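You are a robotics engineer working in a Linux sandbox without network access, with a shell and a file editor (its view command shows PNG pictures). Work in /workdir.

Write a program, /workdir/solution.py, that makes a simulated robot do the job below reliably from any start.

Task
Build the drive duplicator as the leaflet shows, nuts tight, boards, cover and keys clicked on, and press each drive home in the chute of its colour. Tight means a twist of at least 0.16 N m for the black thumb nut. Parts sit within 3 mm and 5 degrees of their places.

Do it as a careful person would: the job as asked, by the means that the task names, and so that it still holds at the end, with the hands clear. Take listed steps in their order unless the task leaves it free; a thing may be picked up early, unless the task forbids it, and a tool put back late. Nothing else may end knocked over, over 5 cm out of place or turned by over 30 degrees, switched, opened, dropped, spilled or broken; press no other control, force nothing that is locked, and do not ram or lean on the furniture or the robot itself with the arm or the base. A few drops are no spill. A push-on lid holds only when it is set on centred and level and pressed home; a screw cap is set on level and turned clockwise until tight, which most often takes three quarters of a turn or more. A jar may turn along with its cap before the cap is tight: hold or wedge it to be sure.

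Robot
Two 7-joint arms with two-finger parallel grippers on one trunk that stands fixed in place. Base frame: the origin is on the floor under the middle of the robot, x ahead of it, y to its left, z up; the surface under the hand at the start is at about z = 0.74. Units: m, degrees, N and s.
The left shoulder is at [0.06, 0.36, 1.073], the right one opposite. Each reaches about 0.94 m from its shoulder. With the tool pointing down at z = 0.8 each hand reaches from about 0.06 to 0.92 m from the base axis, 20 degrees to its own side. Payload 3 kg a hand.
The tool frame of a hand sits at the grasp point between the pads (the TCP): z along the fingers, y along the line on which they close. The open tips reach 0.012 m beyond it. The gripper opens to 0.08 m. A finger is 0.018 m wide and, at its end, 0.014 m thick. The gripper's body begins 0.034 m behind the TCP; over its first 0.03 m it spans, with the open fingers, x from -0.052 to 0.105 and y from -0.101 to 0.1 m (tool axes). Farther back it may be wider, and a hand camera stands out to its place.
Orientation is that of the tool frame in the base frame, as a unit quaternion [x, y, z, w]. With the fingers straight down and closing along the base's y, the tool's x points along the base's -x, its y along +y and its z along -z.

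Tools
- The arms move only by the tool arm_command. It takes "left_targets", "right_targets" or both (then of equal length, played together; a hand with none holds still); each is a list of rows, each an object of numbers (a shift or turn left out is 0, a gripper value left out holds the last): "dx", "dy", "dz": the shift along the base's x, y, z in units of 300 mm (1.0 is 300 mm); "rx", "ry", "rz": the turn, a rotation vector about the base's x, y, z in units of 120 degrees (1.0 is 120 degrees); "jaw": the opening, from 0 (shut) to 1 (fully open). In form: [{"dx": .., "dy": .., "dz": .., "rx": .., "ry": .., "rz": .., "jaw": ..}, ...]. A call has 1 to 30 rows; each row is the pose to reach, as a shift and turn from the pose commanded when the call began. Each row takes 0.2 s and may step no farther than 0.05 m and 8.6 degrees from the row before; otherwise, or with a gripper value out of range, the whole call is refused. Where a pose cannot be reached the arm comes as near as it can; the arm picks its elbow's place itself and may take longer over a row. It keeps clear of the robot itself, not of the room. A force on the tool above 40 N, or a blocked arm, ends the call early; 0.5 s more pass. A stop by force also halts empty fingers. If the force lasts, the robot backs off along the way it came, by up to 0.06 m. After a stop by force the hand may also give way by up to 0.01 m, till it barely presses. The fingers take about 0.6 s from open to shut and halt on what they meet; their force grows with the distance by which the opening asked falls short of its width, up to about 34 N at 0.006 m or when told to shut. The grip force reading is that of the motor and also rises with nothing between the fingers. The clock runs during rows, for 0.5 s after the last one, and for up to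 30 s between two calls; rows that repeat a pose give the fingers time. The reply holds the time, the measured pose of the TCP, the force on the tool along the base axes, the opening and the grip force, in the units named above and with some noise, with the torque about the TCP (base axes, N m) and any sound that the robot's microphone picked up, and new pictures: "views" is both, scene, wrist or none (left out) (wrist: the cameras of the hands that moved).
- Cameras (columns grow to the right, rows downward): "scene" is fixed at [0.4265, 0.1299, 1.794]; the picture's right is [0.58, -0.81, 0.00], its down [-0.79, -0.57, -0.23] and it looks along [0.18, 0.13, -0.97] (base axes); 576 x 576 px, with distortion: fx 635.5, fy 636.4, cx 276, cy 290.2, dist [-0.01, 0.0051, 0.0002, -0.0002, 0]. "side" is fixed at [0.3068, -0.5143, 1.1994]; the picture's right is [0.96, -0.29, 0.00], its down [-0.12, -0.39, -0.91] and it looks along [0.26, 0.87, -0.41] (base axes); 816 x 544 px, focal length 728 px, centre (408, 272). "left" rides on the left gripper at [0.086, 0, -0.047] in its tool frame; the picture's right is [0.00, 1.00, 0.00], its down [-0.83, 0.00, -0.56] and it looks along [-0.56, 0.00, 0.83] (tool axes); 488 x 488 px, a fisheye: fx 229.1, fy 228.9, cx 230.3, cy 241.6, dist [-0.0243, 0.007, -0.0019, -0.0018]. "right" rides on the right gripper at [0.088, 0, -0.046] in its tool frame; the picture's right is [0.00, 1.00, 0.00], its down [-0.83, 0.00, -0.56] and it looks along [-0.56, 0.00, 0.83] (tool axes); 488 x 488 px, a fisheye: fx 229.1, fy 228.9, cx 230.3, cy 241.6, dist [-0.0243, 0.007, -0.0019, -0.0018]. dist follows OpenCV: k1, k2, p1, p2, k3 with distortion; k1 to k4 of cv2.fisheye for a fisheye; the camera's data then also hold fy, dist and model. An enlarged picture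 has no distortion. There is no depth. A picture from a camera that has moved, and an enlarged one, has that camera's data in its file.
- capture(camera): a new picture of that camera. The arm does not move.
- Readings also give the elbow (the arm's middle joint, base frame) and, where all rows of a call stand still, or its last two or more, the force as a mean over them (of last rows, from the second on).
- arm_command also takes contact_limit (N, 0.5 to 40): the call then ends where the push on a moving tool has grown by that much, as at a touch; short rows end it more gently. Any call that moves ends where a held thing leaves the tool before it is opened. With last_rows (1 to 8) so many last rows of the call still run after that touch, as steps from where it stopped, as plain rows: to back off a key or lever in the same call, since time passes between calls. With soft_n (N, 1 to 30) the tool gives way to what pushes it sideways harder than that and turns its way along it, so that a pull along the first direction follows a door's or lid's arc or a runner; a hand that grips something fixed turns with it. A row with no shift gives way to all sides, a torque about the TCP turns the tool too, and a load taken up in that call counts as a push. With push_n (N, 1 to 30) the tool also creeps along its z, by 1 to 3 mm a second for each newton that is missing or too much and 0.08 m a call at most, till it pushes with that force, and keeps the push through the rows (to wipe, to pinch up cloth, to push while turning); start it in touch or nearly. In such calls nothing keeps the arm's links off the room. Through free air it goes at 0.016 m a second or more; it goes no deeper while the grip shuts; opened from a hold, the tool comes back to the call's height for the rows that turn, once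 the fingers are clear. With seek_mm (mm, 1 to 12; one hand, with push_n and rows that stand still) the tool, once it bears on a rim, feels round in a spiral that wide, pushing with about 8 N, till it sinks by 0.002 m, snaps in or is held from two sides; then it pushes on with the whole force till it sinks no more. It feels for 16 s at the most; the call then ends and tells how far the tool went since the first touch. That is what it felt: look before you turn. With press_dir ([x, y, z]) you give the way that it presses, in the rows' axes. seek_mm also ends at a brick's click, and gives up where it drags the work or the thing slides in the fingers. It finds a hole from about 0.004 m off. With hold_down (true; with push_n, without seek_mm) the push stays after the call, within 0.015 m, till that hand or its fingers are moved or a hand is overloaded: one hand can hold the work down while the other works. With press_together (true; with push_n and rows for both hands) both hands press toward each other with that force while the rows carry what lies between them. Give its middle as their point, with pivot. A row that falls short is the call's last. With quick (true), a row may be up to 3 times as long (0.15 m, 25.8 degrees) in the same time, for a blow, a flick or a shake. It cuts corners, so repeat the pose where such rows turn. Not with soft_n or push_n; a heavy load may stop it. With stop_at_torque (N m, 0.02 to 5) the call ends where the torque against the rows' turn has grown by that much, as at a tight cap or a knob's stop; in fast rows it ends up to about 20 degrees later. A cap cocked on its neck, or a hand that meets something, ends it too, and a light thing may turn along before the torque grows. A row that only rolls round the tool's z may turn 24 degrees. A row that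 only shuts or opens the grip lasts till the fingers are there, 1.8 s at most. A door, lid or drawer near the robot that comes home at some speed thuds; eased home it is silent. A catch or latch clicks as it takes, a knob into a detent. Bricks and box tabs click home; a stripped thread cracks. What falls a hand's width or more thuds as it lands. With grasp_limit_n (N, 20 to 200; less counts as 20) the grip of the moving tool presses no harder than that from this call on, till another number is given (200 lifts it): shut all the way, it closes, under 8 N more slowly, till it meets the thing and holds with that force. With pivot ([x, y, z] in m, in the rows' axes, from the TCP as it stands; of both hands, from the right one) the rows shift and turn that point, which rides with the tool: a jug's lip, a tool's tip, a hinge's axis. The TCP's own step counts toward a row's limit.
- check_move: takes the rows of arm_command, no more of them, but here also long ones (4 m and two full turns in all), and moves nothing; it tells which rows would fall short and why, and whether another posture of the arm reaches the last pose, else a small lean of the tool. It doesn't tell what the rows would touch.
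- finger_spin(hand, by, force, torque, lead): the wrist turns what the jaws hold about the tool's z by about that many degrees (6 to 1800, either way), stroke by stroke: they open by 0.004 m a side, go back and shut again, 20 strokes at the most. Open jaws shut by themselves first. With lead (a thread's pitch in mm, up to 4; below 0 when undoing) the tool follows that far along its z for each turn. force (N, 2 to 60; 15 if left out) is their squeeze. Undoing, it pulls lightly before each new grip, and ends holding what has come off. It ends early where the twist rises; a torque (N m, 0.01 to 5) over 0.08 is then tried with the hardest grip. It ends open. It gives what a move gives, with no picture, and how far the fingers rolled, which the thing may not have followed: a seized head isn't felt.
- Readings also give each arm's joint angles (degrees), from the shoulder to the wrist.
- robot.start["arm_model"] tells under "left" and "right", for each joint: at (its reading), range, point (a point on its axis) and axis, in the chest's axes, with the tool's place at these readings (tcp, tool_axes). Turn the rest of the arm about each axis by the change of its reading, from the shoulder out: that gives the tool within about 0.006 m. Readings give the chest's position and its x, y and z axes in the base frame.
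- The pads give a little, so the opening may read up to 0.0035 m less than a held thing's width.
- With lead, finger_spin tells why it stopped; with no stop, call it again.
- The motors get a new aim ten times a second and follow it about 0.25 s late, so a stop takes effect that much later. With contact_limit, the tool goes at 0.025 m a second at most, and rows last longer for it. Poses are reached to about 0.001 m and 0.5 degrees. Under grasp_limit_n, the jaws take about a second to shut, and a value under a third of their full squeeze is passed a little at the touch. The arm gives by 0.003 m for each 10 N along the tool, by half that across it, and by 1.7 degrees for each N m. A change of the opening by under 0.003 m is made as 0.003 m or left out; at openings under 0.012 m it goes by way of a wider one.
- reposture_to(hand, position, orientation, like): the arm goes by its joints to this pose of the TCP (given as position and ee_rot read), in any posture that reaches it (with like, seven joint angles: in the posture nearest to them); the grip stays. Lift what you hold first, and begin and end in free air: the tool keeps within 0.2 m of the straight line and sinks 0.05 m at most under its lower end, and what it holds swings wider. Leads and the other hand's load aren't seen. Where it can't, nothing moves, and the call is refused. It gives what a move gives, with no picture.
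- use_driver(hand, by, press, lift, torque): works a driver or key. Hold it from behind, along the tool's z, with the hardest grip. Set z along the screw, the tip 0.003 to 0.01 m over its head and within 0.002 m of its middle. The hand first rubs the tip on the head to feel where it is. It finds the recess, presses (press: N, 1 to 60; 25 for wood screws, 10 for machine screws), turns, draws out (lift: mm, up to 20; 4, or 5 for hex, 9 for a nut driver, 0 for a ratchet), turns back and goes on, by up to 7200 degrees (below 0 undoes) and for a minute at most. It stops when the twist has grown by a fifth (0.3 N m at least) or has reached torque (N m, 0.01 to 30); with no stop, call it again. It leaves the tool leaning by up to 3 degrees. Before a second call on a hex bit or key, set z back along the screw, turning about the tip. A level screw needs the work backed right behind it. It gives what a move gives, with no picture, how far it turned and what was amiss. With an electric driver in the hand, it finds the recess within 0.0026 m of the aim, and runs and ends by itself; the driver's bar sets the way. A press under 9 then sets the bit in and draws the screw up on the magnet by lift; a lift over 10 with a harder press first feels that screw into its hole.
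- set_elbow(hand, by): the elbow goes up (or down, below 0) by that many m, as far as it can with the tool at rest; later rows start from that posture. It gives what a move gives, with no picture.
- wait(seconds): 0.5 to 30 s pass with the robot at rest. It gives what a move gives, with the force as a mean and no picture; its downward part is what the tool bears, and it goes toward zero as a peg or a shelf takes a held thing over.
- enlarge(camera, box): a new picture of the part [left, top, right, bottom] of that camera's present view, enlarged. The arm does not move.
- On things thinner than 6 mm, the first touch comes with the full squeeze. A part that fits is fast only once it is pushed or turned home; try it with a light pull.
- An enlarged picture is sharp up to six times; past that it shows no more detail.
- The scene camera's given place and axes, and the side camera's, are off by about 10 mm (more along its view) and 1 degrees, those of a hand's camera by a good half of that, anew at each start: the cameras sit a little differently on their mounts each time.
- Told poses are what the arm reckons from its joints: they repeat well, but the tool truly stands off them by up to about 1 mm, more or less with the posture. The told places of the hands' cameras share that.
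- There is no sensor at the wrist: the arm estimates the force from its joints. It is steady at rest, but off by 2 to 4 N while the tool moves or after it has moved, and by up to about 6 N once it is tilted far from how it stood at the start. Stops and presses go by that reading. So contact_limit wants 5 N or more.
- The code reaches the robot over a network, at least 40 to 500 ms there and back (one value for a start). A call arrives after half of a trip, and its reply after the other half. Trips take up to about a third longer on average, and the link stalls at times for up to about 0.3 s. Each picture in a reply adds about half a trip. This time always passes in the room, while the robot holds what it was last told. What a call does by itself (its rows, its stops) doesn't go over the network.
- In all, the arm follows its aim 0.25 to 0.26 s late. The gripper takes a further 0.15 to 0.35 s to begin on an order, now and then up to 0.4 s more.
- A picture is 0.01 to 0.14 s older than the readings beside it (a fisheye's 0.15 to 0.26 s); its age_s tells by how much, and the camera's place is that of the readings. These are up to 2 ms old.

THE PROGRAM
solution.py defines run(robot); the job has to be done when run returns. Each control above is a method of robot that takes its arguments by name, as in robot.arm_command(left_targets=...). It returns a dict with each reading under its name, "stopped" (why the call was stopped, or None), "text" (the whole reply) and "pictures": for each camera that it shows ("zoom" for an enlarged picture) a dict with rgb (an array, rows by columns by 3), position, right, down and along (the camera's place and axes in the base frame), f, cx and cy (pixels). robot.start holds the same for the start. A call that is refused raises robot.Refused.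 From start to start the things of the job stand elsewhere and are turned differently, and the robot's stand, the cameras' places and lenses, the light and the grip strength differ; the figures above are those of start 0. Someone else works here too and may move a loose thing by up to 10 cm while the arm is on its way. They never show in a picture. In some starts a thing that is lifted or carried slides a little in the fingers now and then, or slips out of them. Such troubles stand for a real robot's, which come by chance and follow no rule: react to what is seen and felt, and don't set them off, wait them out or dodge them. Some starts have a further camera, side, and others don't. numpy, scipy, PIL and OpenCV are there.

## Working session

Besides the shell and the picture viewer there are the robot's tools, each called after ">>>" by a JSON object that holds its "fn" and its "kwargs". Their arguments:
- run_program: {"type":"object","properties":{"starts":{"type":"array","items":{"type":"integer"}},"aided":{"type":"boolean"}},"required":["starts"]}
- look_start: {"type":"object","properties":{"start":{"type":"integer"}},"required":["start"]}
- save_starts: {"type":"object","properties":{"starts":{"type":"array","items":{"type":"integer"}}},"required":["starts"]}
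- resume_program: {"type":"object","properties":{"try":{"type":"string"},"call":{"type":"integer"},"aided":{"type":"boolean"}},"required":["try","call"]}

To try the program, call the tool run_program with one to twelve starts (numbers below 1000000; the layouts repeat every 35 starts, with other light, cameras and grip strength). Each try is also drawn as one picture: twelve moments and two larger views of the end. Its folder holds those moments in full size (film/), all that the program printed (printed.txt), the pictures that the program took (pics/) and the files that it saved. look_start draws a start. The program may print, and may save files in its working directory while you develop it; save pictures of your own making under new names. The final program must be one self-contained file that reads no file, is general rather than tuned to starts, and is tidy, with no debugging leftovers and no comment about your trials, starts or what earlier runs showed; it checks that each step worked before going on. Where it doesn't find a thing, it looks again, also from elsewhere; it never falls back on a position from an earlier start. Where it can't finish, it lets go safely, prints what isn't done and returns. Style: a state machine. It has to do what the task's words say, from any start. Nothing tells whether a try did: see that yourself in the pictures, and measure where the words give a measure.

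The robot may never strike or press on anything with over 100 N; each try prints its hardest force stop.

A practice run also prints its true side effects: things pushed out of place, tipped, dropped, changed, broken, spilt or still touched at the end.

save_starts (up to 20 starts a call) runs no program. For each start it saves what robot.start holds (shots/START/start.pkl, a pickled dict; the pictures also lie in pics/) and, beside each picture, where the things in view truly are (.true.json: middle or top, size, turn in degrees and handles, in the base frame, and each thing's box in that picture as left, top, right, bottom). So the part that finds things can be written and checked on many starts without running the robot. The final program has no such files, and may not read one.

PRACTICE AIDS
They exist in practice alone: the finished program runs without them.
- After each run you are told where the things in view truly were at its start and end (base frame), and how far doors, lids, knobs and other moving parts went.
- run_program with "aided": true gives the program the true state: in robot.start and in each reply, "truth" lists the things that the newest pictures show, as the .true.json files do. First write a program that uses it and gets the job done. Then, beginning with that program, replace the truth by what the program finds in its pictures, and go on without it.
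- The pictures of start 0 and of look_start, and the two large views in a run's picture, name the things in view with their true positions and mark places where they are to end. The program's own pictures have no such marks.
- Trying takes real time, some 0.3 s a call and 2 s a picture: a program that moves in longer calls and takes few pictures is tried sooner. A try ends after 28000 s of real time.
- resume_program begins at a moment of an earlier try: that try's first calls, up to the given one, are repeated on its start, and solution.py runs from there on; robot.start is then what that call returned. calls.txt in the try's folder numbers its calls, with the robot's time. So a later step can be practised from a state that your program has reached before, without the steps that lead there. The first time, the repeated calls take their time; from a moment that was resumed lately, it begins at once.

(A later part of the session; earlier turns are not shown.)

```bash
cd /workdir; cat src/j_job.py
```

```text
# ---------------------------------------------------------------- the job, state by state

PUSHES = (28.0, 35.0)
ON_TABLE, IN_RACK = (6, 6, 1.0, 0.2, 0.2, 6), (6, 6, 1.5, 2, 2, 6)
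MOST_SETBACKS = 10
SWING, TIGHT, FEWEST_STROKES, MOST_STROKES = 68, 0.3, 39, 60


def measure_base(views, assembly, T, screens, reach):
    """The pose of the assembly, which rests within reach mm of T, and its share of edges found."""
    poses = [T @ place(yaw=yaw) for yaw in np.arange(-(reach // 3), reach // 3 + 1) * 1.5]
    poses = sweep(views, assembly, poses, lattice(np.eye(3)[:2], reach, 0.8), screens, 2)
    return best_fit(views, assembly, poses, ON_TABLE, screens=screens)


def measure_part(views, shape, T, screens):
    """The pose of a part that rests near T, and its share of edges found.

    A shadow or a neighbouring line may match best at first sight, so several places get a fit."""
    shifts = lattice(np.eye(3)[:2], 12, 0.8)
    poses = [T] + sweep(views, shape, [T @ place(yaw=yaw) for yaw in np.arange(-6, 7, 1.5)], shifts, screens, 2)
    scores = flow(views, shape, T, shifts, screens)
    for _ in range(4):
        poses.append(shifted(T, shifts[scores.argmax()]))
        scores[np.linalg.norm(shifts - shifts[scores.argmax()], axis=1) < 2.5 * MM] = -1
    return best_fit(views, shape, poses, IN_RACK if shape is DRIVE else ON_TABLE, (2, 1.5, 1, 0.5, 0.4), screens)


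def along_sight(view, shape, T, wanted, normal=None):
    """The pose T, shifted along the line of sight to where it is nearest to the pose wanted (in the direction normal).

    One camera tells a small part's distance only roughly. If T is far from wanted, it stays as it is."""
    middle = apply(T, shape.middle)
    sight, miss = unit(middle - view.T[:3, 3]), apply(wanted, shape.middle) - middle
    normal, leeway = (sight, 1.5 * MM) if normal is None else (normal, 5 * MM)
    shift = sight * (miss @ normal) / (sight @ normal)
    return shifted(T, shift) if np.linalg.norm(shift) < 5 * MM and np.linalg.norm(miss - shift) < leeway else T


def measure_askew(hand, views):
    """Finds how far a part that was gripped askew has lined up with the pads."""
    shape, grip, tool = hand.thing.kind.shape, hand.grip, views[0].tool
    holds = [hand.hold] + [inv(blend(grip.first, grip.T, share)) for share in np.linspace(0, 1, 13)]
    poses = sweep(views, shape, [tool @ hold for hold in holds], lattice(tool[:3, :2].T, 4, 0.8))
    hand.hold = inv(tool) @ best_fit(views, shape, poses, (2, 2, 2, 2, 2, 2))[0]


def measure_hold(hand, views, screens=()):
    """Finds how the part sits in the fingers: as before, unless it has slid. Gives its share of edges found."""
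    shape, tool = hand.thing.kind.shape, views[0].tool
    pads, own = tool @ place(z=7), place(z=-7) @ hand.hold
    sights = [(view, shape, lambda x, _: pads @ twist(x) @ own) for view in views]
    across, upright = tool[:3, :2].T, [tool[:3, 0], UP]
    fine = np.linspace(-3, 3, 1 + 2 * math.ceil(np.linalg.norm(own[:3, 3]) / 0.02))

    def fits(x, tilts, shifts, spread):
        poses = sweep(views, shape, [pads @ twist(x) @ pose(R=rot_y(tilt)) @ own for tilt in tilts], shifts, screens)
        return [adjust(sights, untwist(inv(pads) @ T @ inv(own)), spread, (1.2, 0.8, 0.5, 0.4), screens) for T in poses]

    def best(found):
        return max(found, key=lambda fitted: fitted[1] - np.abs(fitted[0]) @ (0.01, 0.03, 0.015, 0.01, 0.005, 0.01))

    x, support = best(fits(np.zeros(6), fine, lattice(across, 2.5, 0.5), (2, 1, 0.25, 1, 2, 2)))
    if support < 0.75 or abs(x[0]) > 2 or shape is DRIVE:
        loose = (2, 1, 5, 2, 10, 3)
        found = [(x, support + 0.03)] + fits(np.zeros(6), range(-24, 25, 3), lattice(upright, 7, 0.7), loose)
        for _ in range(2):
            found += fits(best(found)[0], fine, lattice(upright, 3, 0.5), loose)
        x, support = best(found)
    T = pads @ twist(x) @ own
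    hand.hold = inv(tool) @ along_sight(views[0], shape, T, pads @ pose(R=twist(x)[:3, :3]) @ own)
    return support


def turned_round(hand, views):
    """Whether a held drive faces the other way than was thought. If so, the hold and the grip are put right."""
    same, other = copy.copy(hand), copy.copy(hand)
    other.hold = hand.hold @ place(yaw=180)
    if measure_hold(other, views) < measure_hold(same, views) + 0.04:
        return False
    hand.hold = other.hold
    hand.grip = min(DRIVE_GRIPS, key=lambda grip: np.linalg.norm((grip.T - inv(other.hold)) * (1, 1, 1, 25)))
    return True


class Job:
    """The state machine. Each state is a method that gives the next one; a Trouble leads to recover."""

    def __init__(self, robot):
        self.cell = Cell(robot)
        self.plan, self.seat, self.hand, self.thing = None, None, None, None
        self.setbacks, self.trouble, self.attempts, self.faults = 0, None, 0, []

    def run(self):
        state = self.survey
        while state and self.setbacks <= MOST_SETBACKS + 3:
            try:
                state = state()
            except Exception as trouble:
                self.setbacks += 1
                self.trouble = trouble if self.setbacks <= MOST_SETBACKS + 1 else self.trouble
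                state = self.recover
        if state:
            self.let_go()
        for fault in self.faults:
            print("Not right:", fault)
        if self.open_seats():
            print("Stopped:", self.trouble)
            print("Not done:", ", ".join(seat.name for step in self.open_seats() for seat in step))

    # ---- helpers

    def open_seats(self):
        filled = [thing.seat for thing in self.cell.seated()]
        return [step for step in ([seat for seat in step if seat not in filled] for step in LEAFLET) if step]

    def home(self):
        """The pose that the part has when it is right home."""
        seat = self.cell.base.T @ self.seat.T
        return min((seat @ place(yaw=turn) for turn in self.seat.kind.turns),
                   key=lambda T: angle_between(T, self.plan.goal))

    def height(self):
        """How far the part in the hand is above the place to which it should slide freely."""
        return (self.hand.pose @ self.hand.hold - self.home())[2, 3] - self.seat.rest

    def release(self, gap):
        hand = self.hand
        hand.move(max(hand.width, hand.grip.width) + gap, rest=1)
        hand.thing = None
        hand.move(hand.aim @ place(z=-4), step=4 * MM)
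        hand.lift(HOVER)

    def look_at_load(self):
        hand = self.hand
        hand.settle()
        if hand.width < hand.grip.width - 2.5 * MM:
            raise Trouble(f"the {self.thing.kind.name} has slipped out of the fingers")
        return hand.look(apply(hand.pose @ hand.hold, self.thing.kind.shape.corners), 10 * MM)

    def look_at_base(self, assembly):
        near = apply(self.cell.base.T, assembly.point)
        return self.hand.look(near[np.linalg.norm((near - self.home()[:3, 3])[:, :2], axis=1) < 0.11], 5 * MM)

    def find_base(self, views, assembly, screens):
        """Corrects the base's pose from these pictures. Gives whether it was found."""
        base = self.cell.base
        for reach, enough, enough_in_place in ((4, 0.6, 0.6), (15, 0.48, 0.36)):
            T, support = measure_base(views, assembly, grounded(assembly, base.T), screens, reach)
            self.report("base", T, support)
            if support > (enough_in_place if alike(BASE, T, base.T, 2 * MM, 1) else enough):
                self.cell.move_base(T)
                self.hand.levels.append(T[2, 3])
                return True
        return False

    def mend(self, fault):
        """A part that is not right gets picked up and fitted anew, unless it is fast. Then the fault is only noted."""
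        if not (self.hand.clicks or self.thing.kind is NUT or self.thing.kind.shape is DRIVE):
            raise Trouble(fault)
        self.faults.append(fault)
        return self.accept

    # ---- states

    def survey(self):
        self.cell.survey()
        return self.choose

    def choose(self):
        """Picks the next move from the leaflet's first open step."""
        self.hand, self.thing, self.attempts = None, None, 0
        if not self.open_seats() or self.setbacks > MOST_SETBACKS:
            return self.finish
        seats = self.open_seats()[0]
        self.plan, self.seat = self.cell.plan(seats)
        if not self.plan:
            for thing in self.cell.wanted(seats):
                self.cell.forget(thing)
            raise Trouble(f"no way was found to fit the {seats[0].name}")
        self.hand, self.thing = self.plan.hand, self.plan.thing
        return self.sight

    def sight(self):
        """Looks at the part from just above it."""
        plan, hand, thing = self.plan, self.hand, self.thing
        shape, screens = thing.kind.shape, self.cell.screens(thing)
        self.cell.get_clear(hand, plan.grip.opening)
        hand.move(plan.grip.opening, rest=1)
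        self.cell.go_over(hand, shifted(plan.start @ plan.grip.first, HOVER * UP), plan.first)
        hand.settle()
        views = hand.look(apply(thing.T, shape.corners), 12 * MM)
        T, support = measure_part(views, shape, thing.T if thing.perched else grounded(shape, thing.T), screens)
        self.report("sight", T, support, likeness(views, thing.kind, T))
        if support < 0.5:
            raise Trouble(f"the {thing.kind.name} is not where it was")
        if shape is not DRIVE:
            level = thing.T[2, 3] if thing.perched else np.median(hand.levels)
            T = along_sight(views[0], shape, T, shifted(T, (level - T[2, 3]) * UP), UP)
        if thing.kind.round:
            T = pose(T[:3, 3], thing.T[:3, :3])
        self.report("level", T)
        plan.start, thing.T = T @ inv(thing.T) @ plan.start, T
        return self.pick

    def pick(self):
        hand, thing, grip = self.hand, self.thing, self.plan.grip
        goal = self.plan.start @ grip.first
        if hand.descend(goal, self.plan.start[:3, :3] @ grip.axis) and hand.pose[2, 3] > goal[2, 3] + 1.5 * MM:
            raise Trouble(f"the fingers met something on their way down to the {thing.kind.name}")
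        hand.move(0, rest=1)
        if not max(0.5 * MM, grip.width - 4 * MM) < hand.width < grip.widest + 2 * MM:
            raise Trouble(f"the fingers did not get hold of the {thing.kind.name}")
        hand.thing, hand.grip, hand.hold, thing.perched = thing, grip, inv(grip.T), False
        if hand.lift(HOVER):
            raise Trouble(f"the {thing.kind.name} did not come up")
        if grip.askew:
            measure_askew(hand, self.look_at_load())
            self.report("gauge", hand.pose @ hand.hold, untwist(hand.hold @ hand.grip.T))
        return self.carry

    def carry(self):
        plan = self.plan
        self.cell.go_over(self.hand, shifted(plan.goal @ inv(self.hand.hold), plan.rise * UP), plan.last)
        return self.align if self.seat else self.set_down

    def set_down(self):
        """Puts the part on a free spot, from where it can be gripped anew."""
        hand, goal = self.hand, self.plan.goal
        measure_hold(hand, self.look_at_load())
        self.report("down", hand.pose @ hand.hold, untwist(hand.hold @ hand.grip.T))
        hand.descend(shifted(goal @ inv(hand.hold), -2 * MM * UP))
        self.thing.T, self.thing.relays = goal, self.thing.relays + 1
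        self.release(10 * MM)
        if goal[2, 2] < 0.99:
            raise Trouble(f"the {self.thing.kind.name} had fallen over")
        if self.thing.kind.shape is DRIVE:
            self.cell.note_scene()
        return self.choose

    def align(self):
        """Brings the part over its seat, seeing both in the same pictures."""
        hand, shape, assembly = self.hand, self.thing.kind.shape, self.cell.assembly()
        if shape is DRIVE and not self.attempts and turned_round(hand, self.look_at_load()):
            raise Trouble(f"the {self.thing.kind.name} is held the wrong way round")
        for _ in range(4):
            views = self.look_at_load() + self.look_at_base(assembly)
            own = measure_hold(hand, views, [(assembly, self.cell.base.T, 0)])
            held = views[0].tool @ hand.hold
            found = self.find_base(views, assembly, [(shape, held, MM)])
            self.report("align", held, own, self.support, untwist(hand.hold @ hand.grip.T))
            if own < 0.3:
                raise Trouble(f"the {self.thing.kind.name} does not sit right in the fingers")
            if not found:
                raise Trouble("the base is not where it was")
            over = shifted(self.home(), (self.seat.entry + 5 * MM) * UP)
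            if hand.descend(over @ inv(hand.hold)):
                hand.lift(8 * MM)
            elif np.linalg.norm((over - held)[:3, 3] * (1, 1, 0.05)) < 2 * MM and angle_between(over, held) < 2:
                break
        return self.insert

    def insert(self):
        """Lowers the part into its seat. If it comes to bear too high, it is aligned anew, then felt into place."""
        hand, seat = self.hand, self.seat
        hand.clicks, self.attempts = 0, self.attempts + 1
        hand.descend(shifted(self.home() @ inv(hand.hold), (0 if seat.kind is NUT else seat.rest - 2 * MM) * UP))
        hand.settle()
        self.report("touch", hand.pose @ hand.hold, self.height() / MM)
        leeway = 8 * MM if seat.kind.shape is DRIVE else 2.5 * MM
        if self.height() > leeway and self.attempts > (seat.kind is COVER):
            hand.feel()
            self.report("seek", hand.pose @ hand.hold, self.height() / MM)
        if seat.kind is NUT and self.height() < -4 * MM:
            return self.take_off
        if self.height() < leeway:
            return self.tighten if seat.kind is NUT else self.seat_part
        hand.lift(max(5 * MM, seat.entry - seat.rest + 8 * MM - self.height()))
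        if self.attempts > 2:
            raise Trouble(f"the {seat.name} did not go into its place")
        return self.align

    def take_off(self):
        """A nut that slides down past its thread is upside down. It is put aside, where it gets tipped over."""
        self.thing.kind = OVERTURNED_NUT
        self.hand.lift(HOVER)
        return self.put_aside

    def seat_part(self):
        """Clicks the part on if the fingers hold it near its middle, and lets go."""
        hand, kind = self.hand, self.thing.kind
        if kind.presses and kind.shape is not DRIVE and abs(hand.grip.T[0, 3]) < 0.04:
            hand.push(PUSHES[0])
            self.report("push", hand.pose @ hand.hold, self.height() / MM)
        self.thing.T, self.thing.perched = self.home(), True
        self.release(RELEASE + MM)
        return self.press if kind.presses and not hand.clicks else self.inspect

    def press(self):
        """Presses on the part's middle with the fingertips until it clicks."""
        thing = self.thing
        ways = self.cell.approaches(thing, shifted(thing.T, self.seat.rest * UP), 20 * MM, grips=thing.kind.presses)
        plan = cheapest(thing, ways, ways)
        if not plan:
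            raise Trouble(f"no way was found to press the {self.seat.name} home")
        hand, goal = plan.hand, plan.goal @ plan.grip.T
        self.cell.go_over(hand, shifted(goal, 20 * MM * UP), plan.last)
        self.hand, hand.clicks = hand, 0
        hand.move(plan.grip.width, rest=1)
        for force in PUSHES:
            if not hand.clicks:
                hand.descend(shifted(goal, -8 * MM * UP))
                hand.settle()
                self.report("tips", thing.T, (hand.pose - goal)[2, 3] / MM)
                if hand.pose[2, 3] > goal[2, 3] + 2.5 * MM and thing.kind.shape is not DRIVE:
                    hand.feel()
                hand.push(force)
                self.report("press", thing.T, (hand.pose - goal)[2, 3] / MM)
                hand.move(shifted(goal, 8 * MM * UP))
        hand.lift(HOVER)
        hand.move(OPEN / 2)
        return self.inspect if hand.clicks else self.mend(f"the {self.seat.name} did not click home")

    def tighten(self):
        """Runs the nut down in strokes that keep the fingers off the chutes, until the twist ends most of them.

        The strokes differ a little, so that the fingers meet the nut's ribs in different ways."""
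        hand, tight = self.hand, []
        end, loose = shifted(hand.aim @ place(yaw=SWING / 2), -5 * MM * UP), hand.grip.width + 5 * MM
        hand.move(shifted(end, 5 * MM * UP), loose, turn=10)
        hand.thing, self.thing.T = None, self.home()
        while len(tight) < FEWEST_STROKES or sum(tight[-5:]) < 4:
            if len(tight) == MOST_STROKES:
                self.faults.append(f"the {self.seat.name} did not come tight")
                break
            tight.append(hand.twist(end, SWING - 7 * (len(tight) % 3), loose, TIGHT))
            self.spin(tight, end)
        hand.move(end @ place(yaw=-SWING / 2), turn=17)
        hand.lift(HOVER)
        return self.inspect

    def inspect(self):
        """Sees whether the part sits in its place, if need be from other sides too."""
        cell, thing, hand = self.cell, self.thing, self.hand
        shape, rest = thing.kind.shape, cell.assembly()
        tilt = 0.2 if shape is DRIVE else 2
        for attempt in range(3):
            hand.settle()
            views = hand.look(apply(thing.T, shape.corners), 12 * MM) + self.look_at_base(rest)
            self.find_base(views, rest, [(shape, thing.T, MM)])
            T, support = fit(views, shape, self.home(), (3, 3, 3, tilt, tilt, 3), screens=[(rest, cell.base.T, 0)])
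            T = along_sight(views[0], shape, T, self.home()) if thing.kind.round else T
            self.report("inspect", T, support, untwist(inv(self.home()) @ T))
            if support > 0.5 and alike(thing.kind, T, self.home(), 2.8 * MM, 4.5):
                return self.accept
            postures = cell.viewpoints(hand, apply(thing.T, shape.high * UP), 0.2, -15, 0)
            if postures and attempt < 2:
                cell.travel(hand, postures[attempt * len(postures) // 2])
        return self.mend(f"the {self.seat.name} does not sit in its place")

    def accept(self):
        self.thing.T, self.thing.seat, self.setbacks = self.home(), self.seat, 0
        return self.choose

    def recover(self):
        """Gets the hands clear, looks at the table anew, and puts down what is held."""
        cell = self.cell
        if not cell.surveyed:
            return self.survey
        if self.hand:
            cell.mishaps.append(self.hand.pose)
        for hand in cell.hands:
            hand.settle()
            hand.aim = hand.pose
            if hand.thing and hand.width < hand.grip.width - 2.5 * MM:
                hand.thing = None
            if hand.pose[2, 3] < TABLE + 0.25:
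                if not hand.thing and hand.jaw < hand.width - MM:
                    hand.move(hand.width + 6 * MM, rest=1)
                hand.lift(HOVER)
        thing = self.thing
        if thing in cell.loose() and not ((thing.perched or thing.kind.shape is not DRIVE) and cell.examine(thing)):
            cell.forget(thing)
        spot = self.hand.pose if self.hand else (cell.lost or cell.base).T
        cell.refresh(spot[:2, 3], self.setbacks % 3 == 0)
        return self.put_aside if self.hand and self.hand.thing else self.choose

    def put_aside(self):
        hand, thing = self.hand, self.thing
        for places in self.cell.free_places(thing):
            way = Approach(hand, [hand.grip], places, self.cell.obstacles(thing), 20 * MM, False, [])
            self.plan, self.seat = cheapest(thing, [way], [way]), None
            if self.plan:
                return self.carry
        raise Trouble(f"no room was found to put the {thing.kind.name} down")

    def let_go(self):
        """The last resort: sets down what is held right where the hand is, and draws the hands up."""
        for hand in self.cell.hands:
            with contextlib.suppress(Trouble):
                if hand.thing:
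                    hand.lift(TABLE - (hand.pose @ hand.hold)[2, 3], contact_limit=TOUCH)
                hand.move(hand.width + 8 * MM, rest=1)
                hand.lift(max(0, TABLE + 0.25 - hand.pose[2, 3]))

    def finish(self):
        for hand in self.cell.hands:
            self.cell.park(hand)


def run(robot):
    Job(robot).run()
```

```bash
cd /workdir; cat src/i_cell.py
```

```text
# ---------------------------------------------------------------- the table, and the hands' ways over it

TALLEST = 0.16
PARKS = {"left": (0.25, 0.38, 1.22), "right": (0.25, -0.48, 1.18)}
STATIONS = {"left": ((0.45, 0.36), (0.62, 0.2), (0.78, 0.38)), "right": ((0.45, -0.05), (0.76, 0.1), (0.74, -0.16))}
SEATS = [seat for step in LEAFLET for seat in step]
HOVER = 55 * MM
NEAR_EDGE, REACH = 0.335, 0.925
RELAY_COST, ASIDE_COST, MOST_RELAYS = 7, 25, 3
RACK = Solid(rectangle(-63, 63, -26, 26), -4, 27)


class Station:
    """Pictures taken from one place above the table: enlarged ones, and whole ones from a little way apart."""

    def __init__(self, hand, steps):
        hand.settle()
        self.hand, self.wholes = hand, [hand.capture()]
        below = self.wholes[0].project(self.wholes[0].T[:3, 3] - UP)
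        self.zooms = [hand.enlarge(below + (x, y), 57) for x in (-100, 0, 100) for y in (-100, 0, 100)]
        start = hand.aim
        for step in steps:
            hand.move(shifted(start, step))
            hand.settle()
            self.wholes.append(hand.capture())


class Cell:
    """What is known of the table. Until it has been surveyed, the hands stay high and away from the wall."""

    def __init__(self, robot):
        readings = dict(robot.start)
        self.hands = [Hand(robot, name, readings) for name in HANDS]
        self.base, self.things, self.blanks, self.mishaps, self.refreshes = None, [], [], [], 0
        self.clutter, self.wall, self.slack, self.surveyed = NO_POINTS, 0.545, 0.0, False
        self.scene, self.untouched, self.leads, self.lost = None, [], [], None

    def seated(self):
        return [thing for thing in self.things if thing.seat]

    def loose(self):
        held = [hand.thing for hand in self.hands]
        return [thing for thing in self.things if not thing.seat and thing not in held]

    def wanted(self, seats):
        return [thing for thing in self.loose() if any(thing.kind.part is seat.kind for seat in seats)]

    def assembly(self):
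        """The base with all that is seated on it, as one shape. Edges that are faint or can shift don't count."""
        shape, faint = Shape(), [CLAMP, NUT] + [CONNECTOR] * any(thing.kind.shape is CHUTE for thing in self.seated())
        shape.add(BASE.shape, np.eye(4))
        for thing in self.seated():
            shape.add(thing.kind.shape, inv(self.base.T) @ thing.T, 0.4 * (thing.kind not in faint))
        return shape.done()

    def move_base(self, T):
        for thing in self.seated():
            thing.T = T @ inv(self.base.T) @ thing.T
        self.base.T = T

    def obstacles(self, without=None):
        if not self.surveyed:
            return Obstacles(NO_POINTS, TABLE + TALLEST, self.wall)
        skins = [apply(thing.T, thing.kind.shape.skin) for thing in self.things + [self.base] if thing is not without]
        return Obstacles(np.vstack(skins + [self.clutter]), TABLE, self.wall, self.slack)

    def screens(self, thing):
        """The things near this one, which may hide some of it."""
        return [(other.kind.shape, other.T, 0.5 * MM) for other in self.things
                if other is not thing and np.linalg.norm(other.T[:3, 3] - thing.T[:3, 3]) < 0.2]

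    def drives(self, more=()):
        """The standing drives as screens."""
        return [(DRIVE, thing.T, 0) for thing in self.loose() + self.seated() + list(more) if thing.kind.shape is DRIVE]

    # ---- ways

    def travel(self, hand, q):
        """Takes a hand to the posture q, with the other one out of its way."""
        for other in self.hands:
            if other is not hand:
                self.park(other)
        self.follow(hand, q)

    def go_over(self, hand, T, q):
        """Takes a hand to the pose T, in a posture like q, or a little above it if there is more room."""
        poses = [shifted(T, rise * MM * UP) for rise in range(0, 70, 10)]
        postures, ends = hand.arm.solve(poses, q)
        self.travel(hand, self.headroom(hand, postures[np.argmax(ends > 2)], hand.width, 60 * MM)[1])

    def headroom(self, hand, q, opening, most=0.2):
        return headroom(hand.arm, q, self.obstacles(hand.thing), opening, hand.load, most)

    def get_clear(self, hand, opening):
        """Lifts a hand until it has ample room at this opening."""
        rise, _ = self.headroom(hand, hand.posture, opening)
        if rise and hand.lift(rise):
            raise Trouble(f"the {hand.name} arm did not get clear")

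    def park(self, hand):
        spot = pose(PARKS[hand.name], DOWN)
        if np.linalg.norm(hand.pose[:3, 3] - spot[:3, 3]) > 0.03:
            self.follow(hand, hand.arm.solve(spot)[0][0])

    def follow(self, hand, q):
        """Takes a hand to the posture q. Where room is short, it goes straight up, and gently straight down."""
        self.get_clear(hand, hand.width)
        drop, above = self.headroom(hand, q, hand.width)
        postures = route(hand.arm, hand.posture, above, self.obstacles(hand.thing), hand.width, hand.load)
        if not postures:
            raise Trouble(f"no clear way was found for the {hand.name} arm")
        stopped = next(filter(None, map(hand.swing, postures)), None)
        if drop and not stopped:
            stopped = hand.descend(shifted(hand.aim, -drop * UP))
        if stopped:
            raise Trouble(f"the {hand.name} arm stopped on its way: {stopped}")

    def viewpoints(self, hand, target, distance, pitch, tilt):
        """Postures, the easiest first, in which the camera is that far from target and tilt degrees off its upright."""
        yaws = np.arange(-180, 180, 20)
        poses = [pose(target + distance * rot_z(yaw) @ rot_y(-tilt) @ UP - R @ hand.mount[:3, 3], R)
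                 for yaw, R in ((yaw, tool_down(yaw, pitch)) for yaw in yaws)]
        postures, ends = hand.arm.solve(poses)
        obstacles = self.obstacles(hand.thing)
        parked = [PARKS[name] + 0.07 * UP for name in HANDS if name != hand.name]
        apart = np.linalg.norm(hand.arm.spheres(postures)[0] - parked, axis=2).min(1) > 0.24
        cost = np.abs(postures[:, 4]) - np.minimum(ends, 40)
        return [postures[i] for i in np.argsort(cost) if ends[i] > 12 and abs(postures[i, 4]) < 70 and apart[i]
                and way_room(hand.arm, [postures[i]], obstacles, OPEN, None) > 15 * MM]

    # ---- looking over the table

    def overview(self, spots, steps=()):
        """Stations above these spots (hand, place), as far as they can be reached."""
        stations = []
        for hand, spot in spots:
            postures = self.viewpoints(hand, np.r_[spot, TABLE], 0.4, -20, 0)
            if postures:
                self.travel(hand, postures[0])
                if hand.width < 0.9 * OPEN and not hand.thing:
                    hand.move(OPEN)
                stations.append(Station(hand, [np.multiply(step, (1, hand.arm.side, 1)) for step in steps]))
        return stations

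    def overhead(self):
        """A picture of the whole table from the fixed camera, with both hands parked."""
        for hand in self.hands:
            self.park(hand)
        self.hands[0].settle()
        view = View(self.hands[0].call("capture", camera="scene")["pictures"]["scene"])
        view.T = self.scene.T if self.scene else view.T
        return view

    def note_scene(self):
        """Keeps a picture of the table as it stands. The first one has the fixed camera's place put right."""
        view, spot = self.overhead(), self.base.T[:2, 3]
        for T in [] if self.scene else candidates([view], BASE, TABLE, spot - 0.05, spot + 0.05, 1):
            view.T = shifted(view.T, (self.base.T - T)[:3, 3])
        self.scene, self.untouched = view, list(self.things)

    def find_leads(self):
        """The places where the fixed camera sees something new that no known thing explains."""
        moved = [thing for thing in self.things if thing.seat or thing.relays or thing not in self.untouched]
        return [T for T in fresh_patches(self.scene, self.overhead(), moved + [self.base]) if self.reaches(T)]

    def reaches(self, T):
        return min(np.linalg.norm((hand.arm.shoulder - T[:3, 3])[:2]) for hand in self.hands) < REACH

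    def all_spots(self):
        return [(hand, spot) for hand in self.hands for spot in STATIONS[hand.name]]

    def orbit(self, hand):
        """Sets of pictures of the base from all round it."""
        sets, postures, target = [], [], apply(self.base.T, BASE.shape.middle)
        for distance, pitch, tilt in ((0.31, -20, 0), (0.31, 5, 25), (0.33, 15, 40), (0.38, 25, 48)):
            found = sorted(self.viewpoints(hand, target, distance, pitch, tilt), key=lambda q: q[6])
            if found and len(postures) < 4:
                postures += [found[i] for i in {0, len(found) // 2, len(found) - 1}]
        for q in sorted(postures, key=lambda q: q[6]):
            self.travel(hand, q)
            hand.settle()
            sets.append(hand.look(apply(self.base.T, BASE.shape.corners), 15 * MM, 150))
        return sets

    def tune(self, hand, stations):
        """Learns the mount and the colours of a hand's camera from the base, and corrects its pictures."""
        sets, own = self.orbit(hand), [station for station in stations if station.hand is hand]
        fix, T, support = calibrate(sets, [station.wholes[0] for station in own], self.base.T)
        if support < 0.5:
            raise Trouble(f"the {hand.name} camera did not make out the base")
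        hand.fix, self.base.T = fix, T
        views = sum((station.wholes + station.zooms for station in own), [])
        for view in sum(sets, views):
            view.T = view.told @ fix
        plate = [colours(view, BASE, paint, T) for view in sum(sets, []) for paint in BASE.paints]
        hand.grey = hand.grey + np.median(np.vstack([tones for tones in plate if tones is not None] or [[0, 0, 0]]), 0)
        for view in views:
            view.grey = hand.grey

    def missing(self):
        kinds = [seat.kind for seat in SEATS]
        for thing in self.things:
            kinds.remove(thing.kind.part)
        return kinds

    def forget(self, thing):
        self.things.remove(thing)
        self.blanks.append(thing)
        self.lost = thing

    def doubt(self, kind, T, spot):
        """What a sighting loses for being far from where the part was lost, and for each time it led nowhere."""
        blanks = sum(np.linalg.norm((blank.T - T)[:2, 3]) < 25 * MM and blank.kind.part is kind.part
                     for blank in self.blanks)
        return 0 if spot is None else min(0.15, np.linalg.norm(T[:2, 3] - spot)) + 0.08 * blanks

    def gather(self, stations, spot=None):
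        """Seeks the missing parts in these stations' pictures, first the drives, which may hide others.

        Parts that were lost near spot may have fallen over, or onto something else, and get a close look."""
        sets, wanted, sightings, known = [station.zooms for station in stations], self.missing(), [], len(self.things)
        kinds = list(dict.fromkeys(wanted)) + [lie for lie in LIES if lie.part in wanted and spot is not None]
        for shape in sorted(dict.fromkeys(kind.shape for kind in kinds), key=lambda shape: shape is not DRIVE):
            same, screens = [kind for kind in kinds if kind.shape is shape], self.drives(choose(sightings, wanted))
            sightings += [(score - self.doubt(kind, T, spot), kind, T)
                          for score, kind, T in search(sets, same, *CORNERS, screens=screens) if self.reaches(T)]
        for part in [part for part in dict.fromkeys(wanted) if part.shape is not DRIVE]:
            leads = [(0.7 - self.doubt(part, T, spot), part, T) for T in self.leads[:4]]
            sightings += sorted(leads, key=lambda lead: -lead[0])[:2]
        for perched in (False,) if spot is None else (False, True) * 3:
            shapes = [part.shape for part in self.missing()]
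            taken = [thing for thing in self.things + [self.base] if not perched or thing.kind.part.shape in shapes]
            for thing in choose(sightings, self.missing(), taken):
                sightings = [(score, kind, T) for score, kind, T in sightings
                             if kind.part is not thing.kind.part or np.linalg.norm((T - thing.T)[:2, 3]) > 0.01]
                there = spot is None or thing.kind.shape is DRIVE or self.examine(thing)
                (self.things if there else self.blanks).append(thing)
        for drive in [thing for thing in self.things[known:] if thing.kind.shape is DRIVE]:
            self.face(drive, [station.wholes[0] for station in stations])

    def close_looks(self, thing):
        """Sets of pictures of a thing from close by and from several sides, if a free hand gets there."""
        corners, ways, sets = apply(thing.T, thing.kind.shape.corners), [], []
        middle, margin = corners.mean(0), np.ptp(corners, axis=0).max() / 3
        for distance, pitch, tilt in ((0.22, 0, 30), (0.28, 15, 40), (0.32, -20, 0)):
            ways += [(hand, self.viewpoints(hand, middle, distance + margin, pitch, tilt))
                     for hand in self.hands if not hand.thing]
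            hand, postures = max(ways, key=lambda found: len(found[1]))
            if len(postures) > 2:
                break
        for q in sorted(postures, key=lambda q: q[6])[::max(1, (len(postures) - 1) // 2)][:3]:
            self.travel(hand, q)
            hand.move(OPEN)
            hand.settle()
            sets.append(hand.look(corners, 25 * MM))
        return sets

    def face(self, drive, views):
        """Turns a drive's pose round if its label is on the other side. In doubt, it takes more pictures."""
        others = [thing for thing in self.things if thing is not drive]
        if abs(label_lead(views, drive, others)) < 0.25:
            views = sum(self.close_looks(drive), views)
        if label_lead(views, drive, others) < 0:
            drive.T = drive.T @ place(yaw=180)

    def examine(self, thing):
        """Looks at a part closely, to tell how it lies. Gives whether it is there."""
        part, sets = thing.kind.part, self.close_looks(thing)
        if len(sets) < 2:
            return not thing.kind.fallen and not any(thing.T is T for T in self.leads)
        forms = [(*locate(sets, kind, thing.T[:2, 3]), kind) for kind in [part] + LIES if kind.part is part]
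        score, T, thing.kind = max(forms, key=lambda found: found[0])
        twins = [other for other in self.things if other is not thing and other.kind.part.shape is part.shape]
        if score < 0.42 or any(overlap(thing.kind, T, other.kind, other.T) for other in twins):
            return False
        if thing.kind is NUT_ON_RIM and self.lost and abs(wrap(yaw_of(T) - yaw_of(self.lost.T))) > 90:
            T = T @ place(yaw=180)
        thing.T, thing.perched = T, not alike(BASE, T, grounded(part.shape, T), 2.5 * MM, 3)
        return True

    def survey(self):
        """Finds the base, the parts, the wall and whatever else stands on the table."""
        stations = self.overview(self.all_spots(), [(0, -0.045, 0), (-0.045, 0, 0)])
        bases = choose(search([station.zooms for station in stations], [BASE], *CORNERS, 1), [BASE])
        if not bases:
            raise Trouble("the base was not found")
        self.base, self.things = bases[0], []
        for hand in self.hands[::-1]:
            self.tune(hand, stations)
        self.gather(stations)
        clouds = [stereo(station.wholes, self.things + [self.base]) for station in stations]
        racks = [apply(thing.T, RACK.skin()) for thing in self.things if thing.kind.shape is DRIVE]
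        self.clutter = np.vstack([columns(clouds, self.things + [self.base])] + racks)
        edge = left_edge([view for station in stations for view in station.wholes])
        self.wall = edge + 0.028 if edge else self.wall
        self.note_scene()
        self.surveyed = True

    def confirm(self, stations):
        """Finds the base anew in these stations' pictures, and forgets the loose things that have left their places."""
        sets = [station.zooms for station in stations]

        def covered(thing):
            return any(np.linalg.norm((views[0].T - thing.T)[:2, 3]) < 0.22 for views in sets)

        if covered(self.base):
            whole = Kind(BASE.name, self.assembly(), 7, BASE.paints)
            low, high = self.base.T[:2, 3] - 0.13, self.base.T[:2, 3] + 0.13
            poses = [self.base.T] + [T @ place(yaw=half) for views in sets for half in HALF
                                     for T in candidates(views, BASE, TABLE, low, high, 1)]
            score, T = max((appraise(sets, whole, T) for T in poses if angle_between(T, self.base.T) < 100),
                           key=lambda found: found[0])
            if score > 0.3:
                self.move_base(T)
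        for thing in [thing for thing in self.loose() if covered(thing) and not thing.perched]:
            score, thing.T = appraise(sets, thing.kind, thing.T, self.drives())
            if score < 0.35:
                self.things.remove(thing)

    def refresh(self, spot, thorough):
        """Looks again round this spot, and over the whole table if something is missing; each time from new places."""
        self.refreshes += 1
        self.leads = self.find_leads() if self.missing() and not any(hand.thing for hand in self.hands) else []
        hand, stations = self.hands[0 if spot[1] > 0.1 else 1], []
        near, aside = np.clip(spot, (0.42, -0.2), (0.8, self.wall - 0.2)), rot_z(137 * self.refreshes)[:2, 0] * 0.04
        close = [(hand, near), (hand, near - (0.09, 0.06 * hand.arm.side))]
        for spots in [close + self.all_spots()] if thorough and self.missing() else [close, self.all_spots()]:
            stations += self.overview([(hand, aside + at) for hand, at in spots])
            self.confirm(stations)
            self.gather(stations, spot)
            if not self.missing():
                break

    # ---- choosing a grip

    def approaches(self, thing, T, rise, picking=False, grips=None, turns=None):
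        """Each hand's ways to a thing, were it at the pose T."""
        obstacles = self.obstacles(thing)
        if picking:
            points = np.vstack([obstacles.points, apply(T, thing.kind.shape.skin)])
            obstacles = Obstacles(points, TABLE, self.wall, self.slack)
        places = [T @ place(yaw=turn) for turn in turns or thing.kind.turns]
        return [Approach(hand, grips or thing.kind.grips, places, obstacles, rise, picking, self.mishaps)
                for hand in self.hands]

    def free_places(self, thing):
        """For each of a few spots with room for this thing and the fingers, the poses in which it could lie there.

        Low parts go where both hands reach. A drive goes near the robot, as far from all else as can be."""
        yaws = {1: range(0, 360, 45), 2: range(0, 180, 30)}.get(1 if thing.kind.fallen else len(thing.kind.turns), [0])
        spans = [np.linspace(-half, half, 2 + int(half / 0.01)) for half in np.abs(thing.kind.shape.corners).max(0)[:2]]
        foot, grid = (np.stack(np.meshgrid(*axes), -1).reshape(-1, 2) for axes in (
            spans, (np.arange(NEAR_EDGE, 0.78, 0.02), np.arange(-0.4, self.wall - 0.12, 0.02))))
        feet = grid[:, None, None] + np.array([foot @ rot_z(yaw)[:2, :2].T for yaw in yaws])
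        near, enough = ((0.35, -0.1), 0.11) if thing.kind.shape is DRIVE else ((0.5, 0.12), 0.045)
        rooms = cKDTree(self.obstacles(thing).points[:, :2]).query(feet, distance_upper_bound=enough)[0]
        rooms = np.where(feet[..., 0] > NEAR_EDGE, np.minimum(rooms, enough), 0).min(-1)
        spots = []
        for i in np.argsort(np.linalg.norm(grid - near, axis=1) - 8 * rooms.mean(1)):
            if len(spots) < 6 and rooms[i].max() > 12 * MM and all(np.hypot(*grid[i] - grid[j]) > 0.07 for j in spots):
                spots.append(i)
        return [[pose((*grid[i], TABLE), rot_z(yaw)) for yaw, room in zip(yaws, rooms[i]) if room > 12 * MM]
                for i in spots]

    def relay(self, thing, picks, puts, bar):
        """The first of two moves, together cheaper than bar, that take a thing to its seat by way of a free spot."""
        best = None
        if not cheapest(thing, picks, picks, bar) or not cheapest(thing, puts, puts, bar):
            return None
        for places in self.free_places(thing):
            for T in places:
                second = cheapest(thing, self.approaches(thing, T, HOVER, True), puts, bar - RELAY_COST)
                first = second and cheapest(thing, picks, self.approaches(thing, T, 20 * MM),
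                                            bar - RELAY_COST - second.cost)
                if first:
                    best, bar = first, RELAY_COST + first.cost + second.cost
            if best:
                best.cost = bar
                break
        return best

    def seatings(self, thing, seat):
        """Each hand's ways to set a thing into a seat. A nut is turned with the hand upright, from a fixed start."""
        puts = self.approaches(thing, shifted(self.base.T @ seat.T, seat.rest * UP), seat.entry - seat.rest + 10 * MM,
                               turns=HALF if seat.kind is NUT else None)
        for put in puts:
            put.costs[[grip.askew and seat.kind.shape is not DRIVE for grip in put.grips]] = np.inf
            put.costs[1:] += np.inf if seat.kind is NUT else 0
        return puts

    def fitting(self, seats):
        """The best next move toward filling one of these seats: its cost, its plan, and the seat if it ends there."""
        best, pairs = (np.inf, None, None), []
        for seat in seats:
            for thing in self.loose():
                if thing.kind is seat.kind:
                    pairs.append((thing, self.approaches(thing, thing.T, HOVER, True), self.seatings(thing, seat)))
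                    plan = cheapest(*pairs[-1], best[0])
                    best = (plan.cost, plan, seat) if plan else best
        for thing, picks, puts in pairs:
            plan = best[0] > RELAY_COST + 2 and thing.relays < MOST_RELAYS and self.relay(thing, picks, puts, best[0])
            best = (plan.cost, plan, None) if plan else best
        for thing in self.wanted(seats):
            plan = not best[1] and thing.kind.fallen and self.aside(thing)
            best = (plan.cost, plan, None) if plan else best
        return best

    def aside(self, thing):
        """The next move in taking a thing to a free spot, or None. One that has fallen over is tilted back there."""
        picks, tried = self.approaches(thing, thing.T, HOVER, True), []
        for places in self.free_places(thing):
            tilted = [T @ thing.kind.righted for T in places]
            tried.append([Approach(hand, thing.kind.grips, tilted, self.obstacles(thing), 20 * MM, False, [])
                          for hand in self.hands])
            plan = cheapest(thing, picks, tried[-1])
            if plan:
                return plan
        relays = (self.relay(thing, picks, puts, np.inf) for puts in tried[:3] if thing.kind.fallen)
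        return next(filter(None, relays), None)

    def plan(self, seats):
        """The next move and the seat in which it ends, if any.

        Things that block the way are set aside first. Where room is too short even so, the margins are cut."""
        cost, plan, seat = self.fitting(seats)
        wanted = self.wanted(seats)
        others = [thing for thing in self.loose() if thing not in wanted and thing.relays < MOST_RELAYS]
        drives = [thing for thing in others if thing.kind.shape is DRIVE]
        near = [thing for thing in others if not plan and thing not in drives
                and any(np.linalg.norm((thing.T - part.T)[:2, 3]) < 0.1 for part in wanted)]
        if wanted and cost > ASIDE_COST:
            for blockers in [[thing] for thing in drives] + [drives] * (len(drives) > 1) + [[thing] for thing in near]:
                trial = copy.copy(self)
                trial.things = [thing for thing in self.things if thing not in blockers]
                if trial.fitting(seats)[0] < cost - ASIDE_COST:
                    plans = [found for found in map(self.aside, blockers) if found]
                    if plans:
                        return min(plans, key=lambda found: found.cost), None
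        if wanted and not plan and not self.slack:
            trial = copy.copy(self)
            trial.slack = SLACK
            return trial.plan(seats)
        return plan, seat
```

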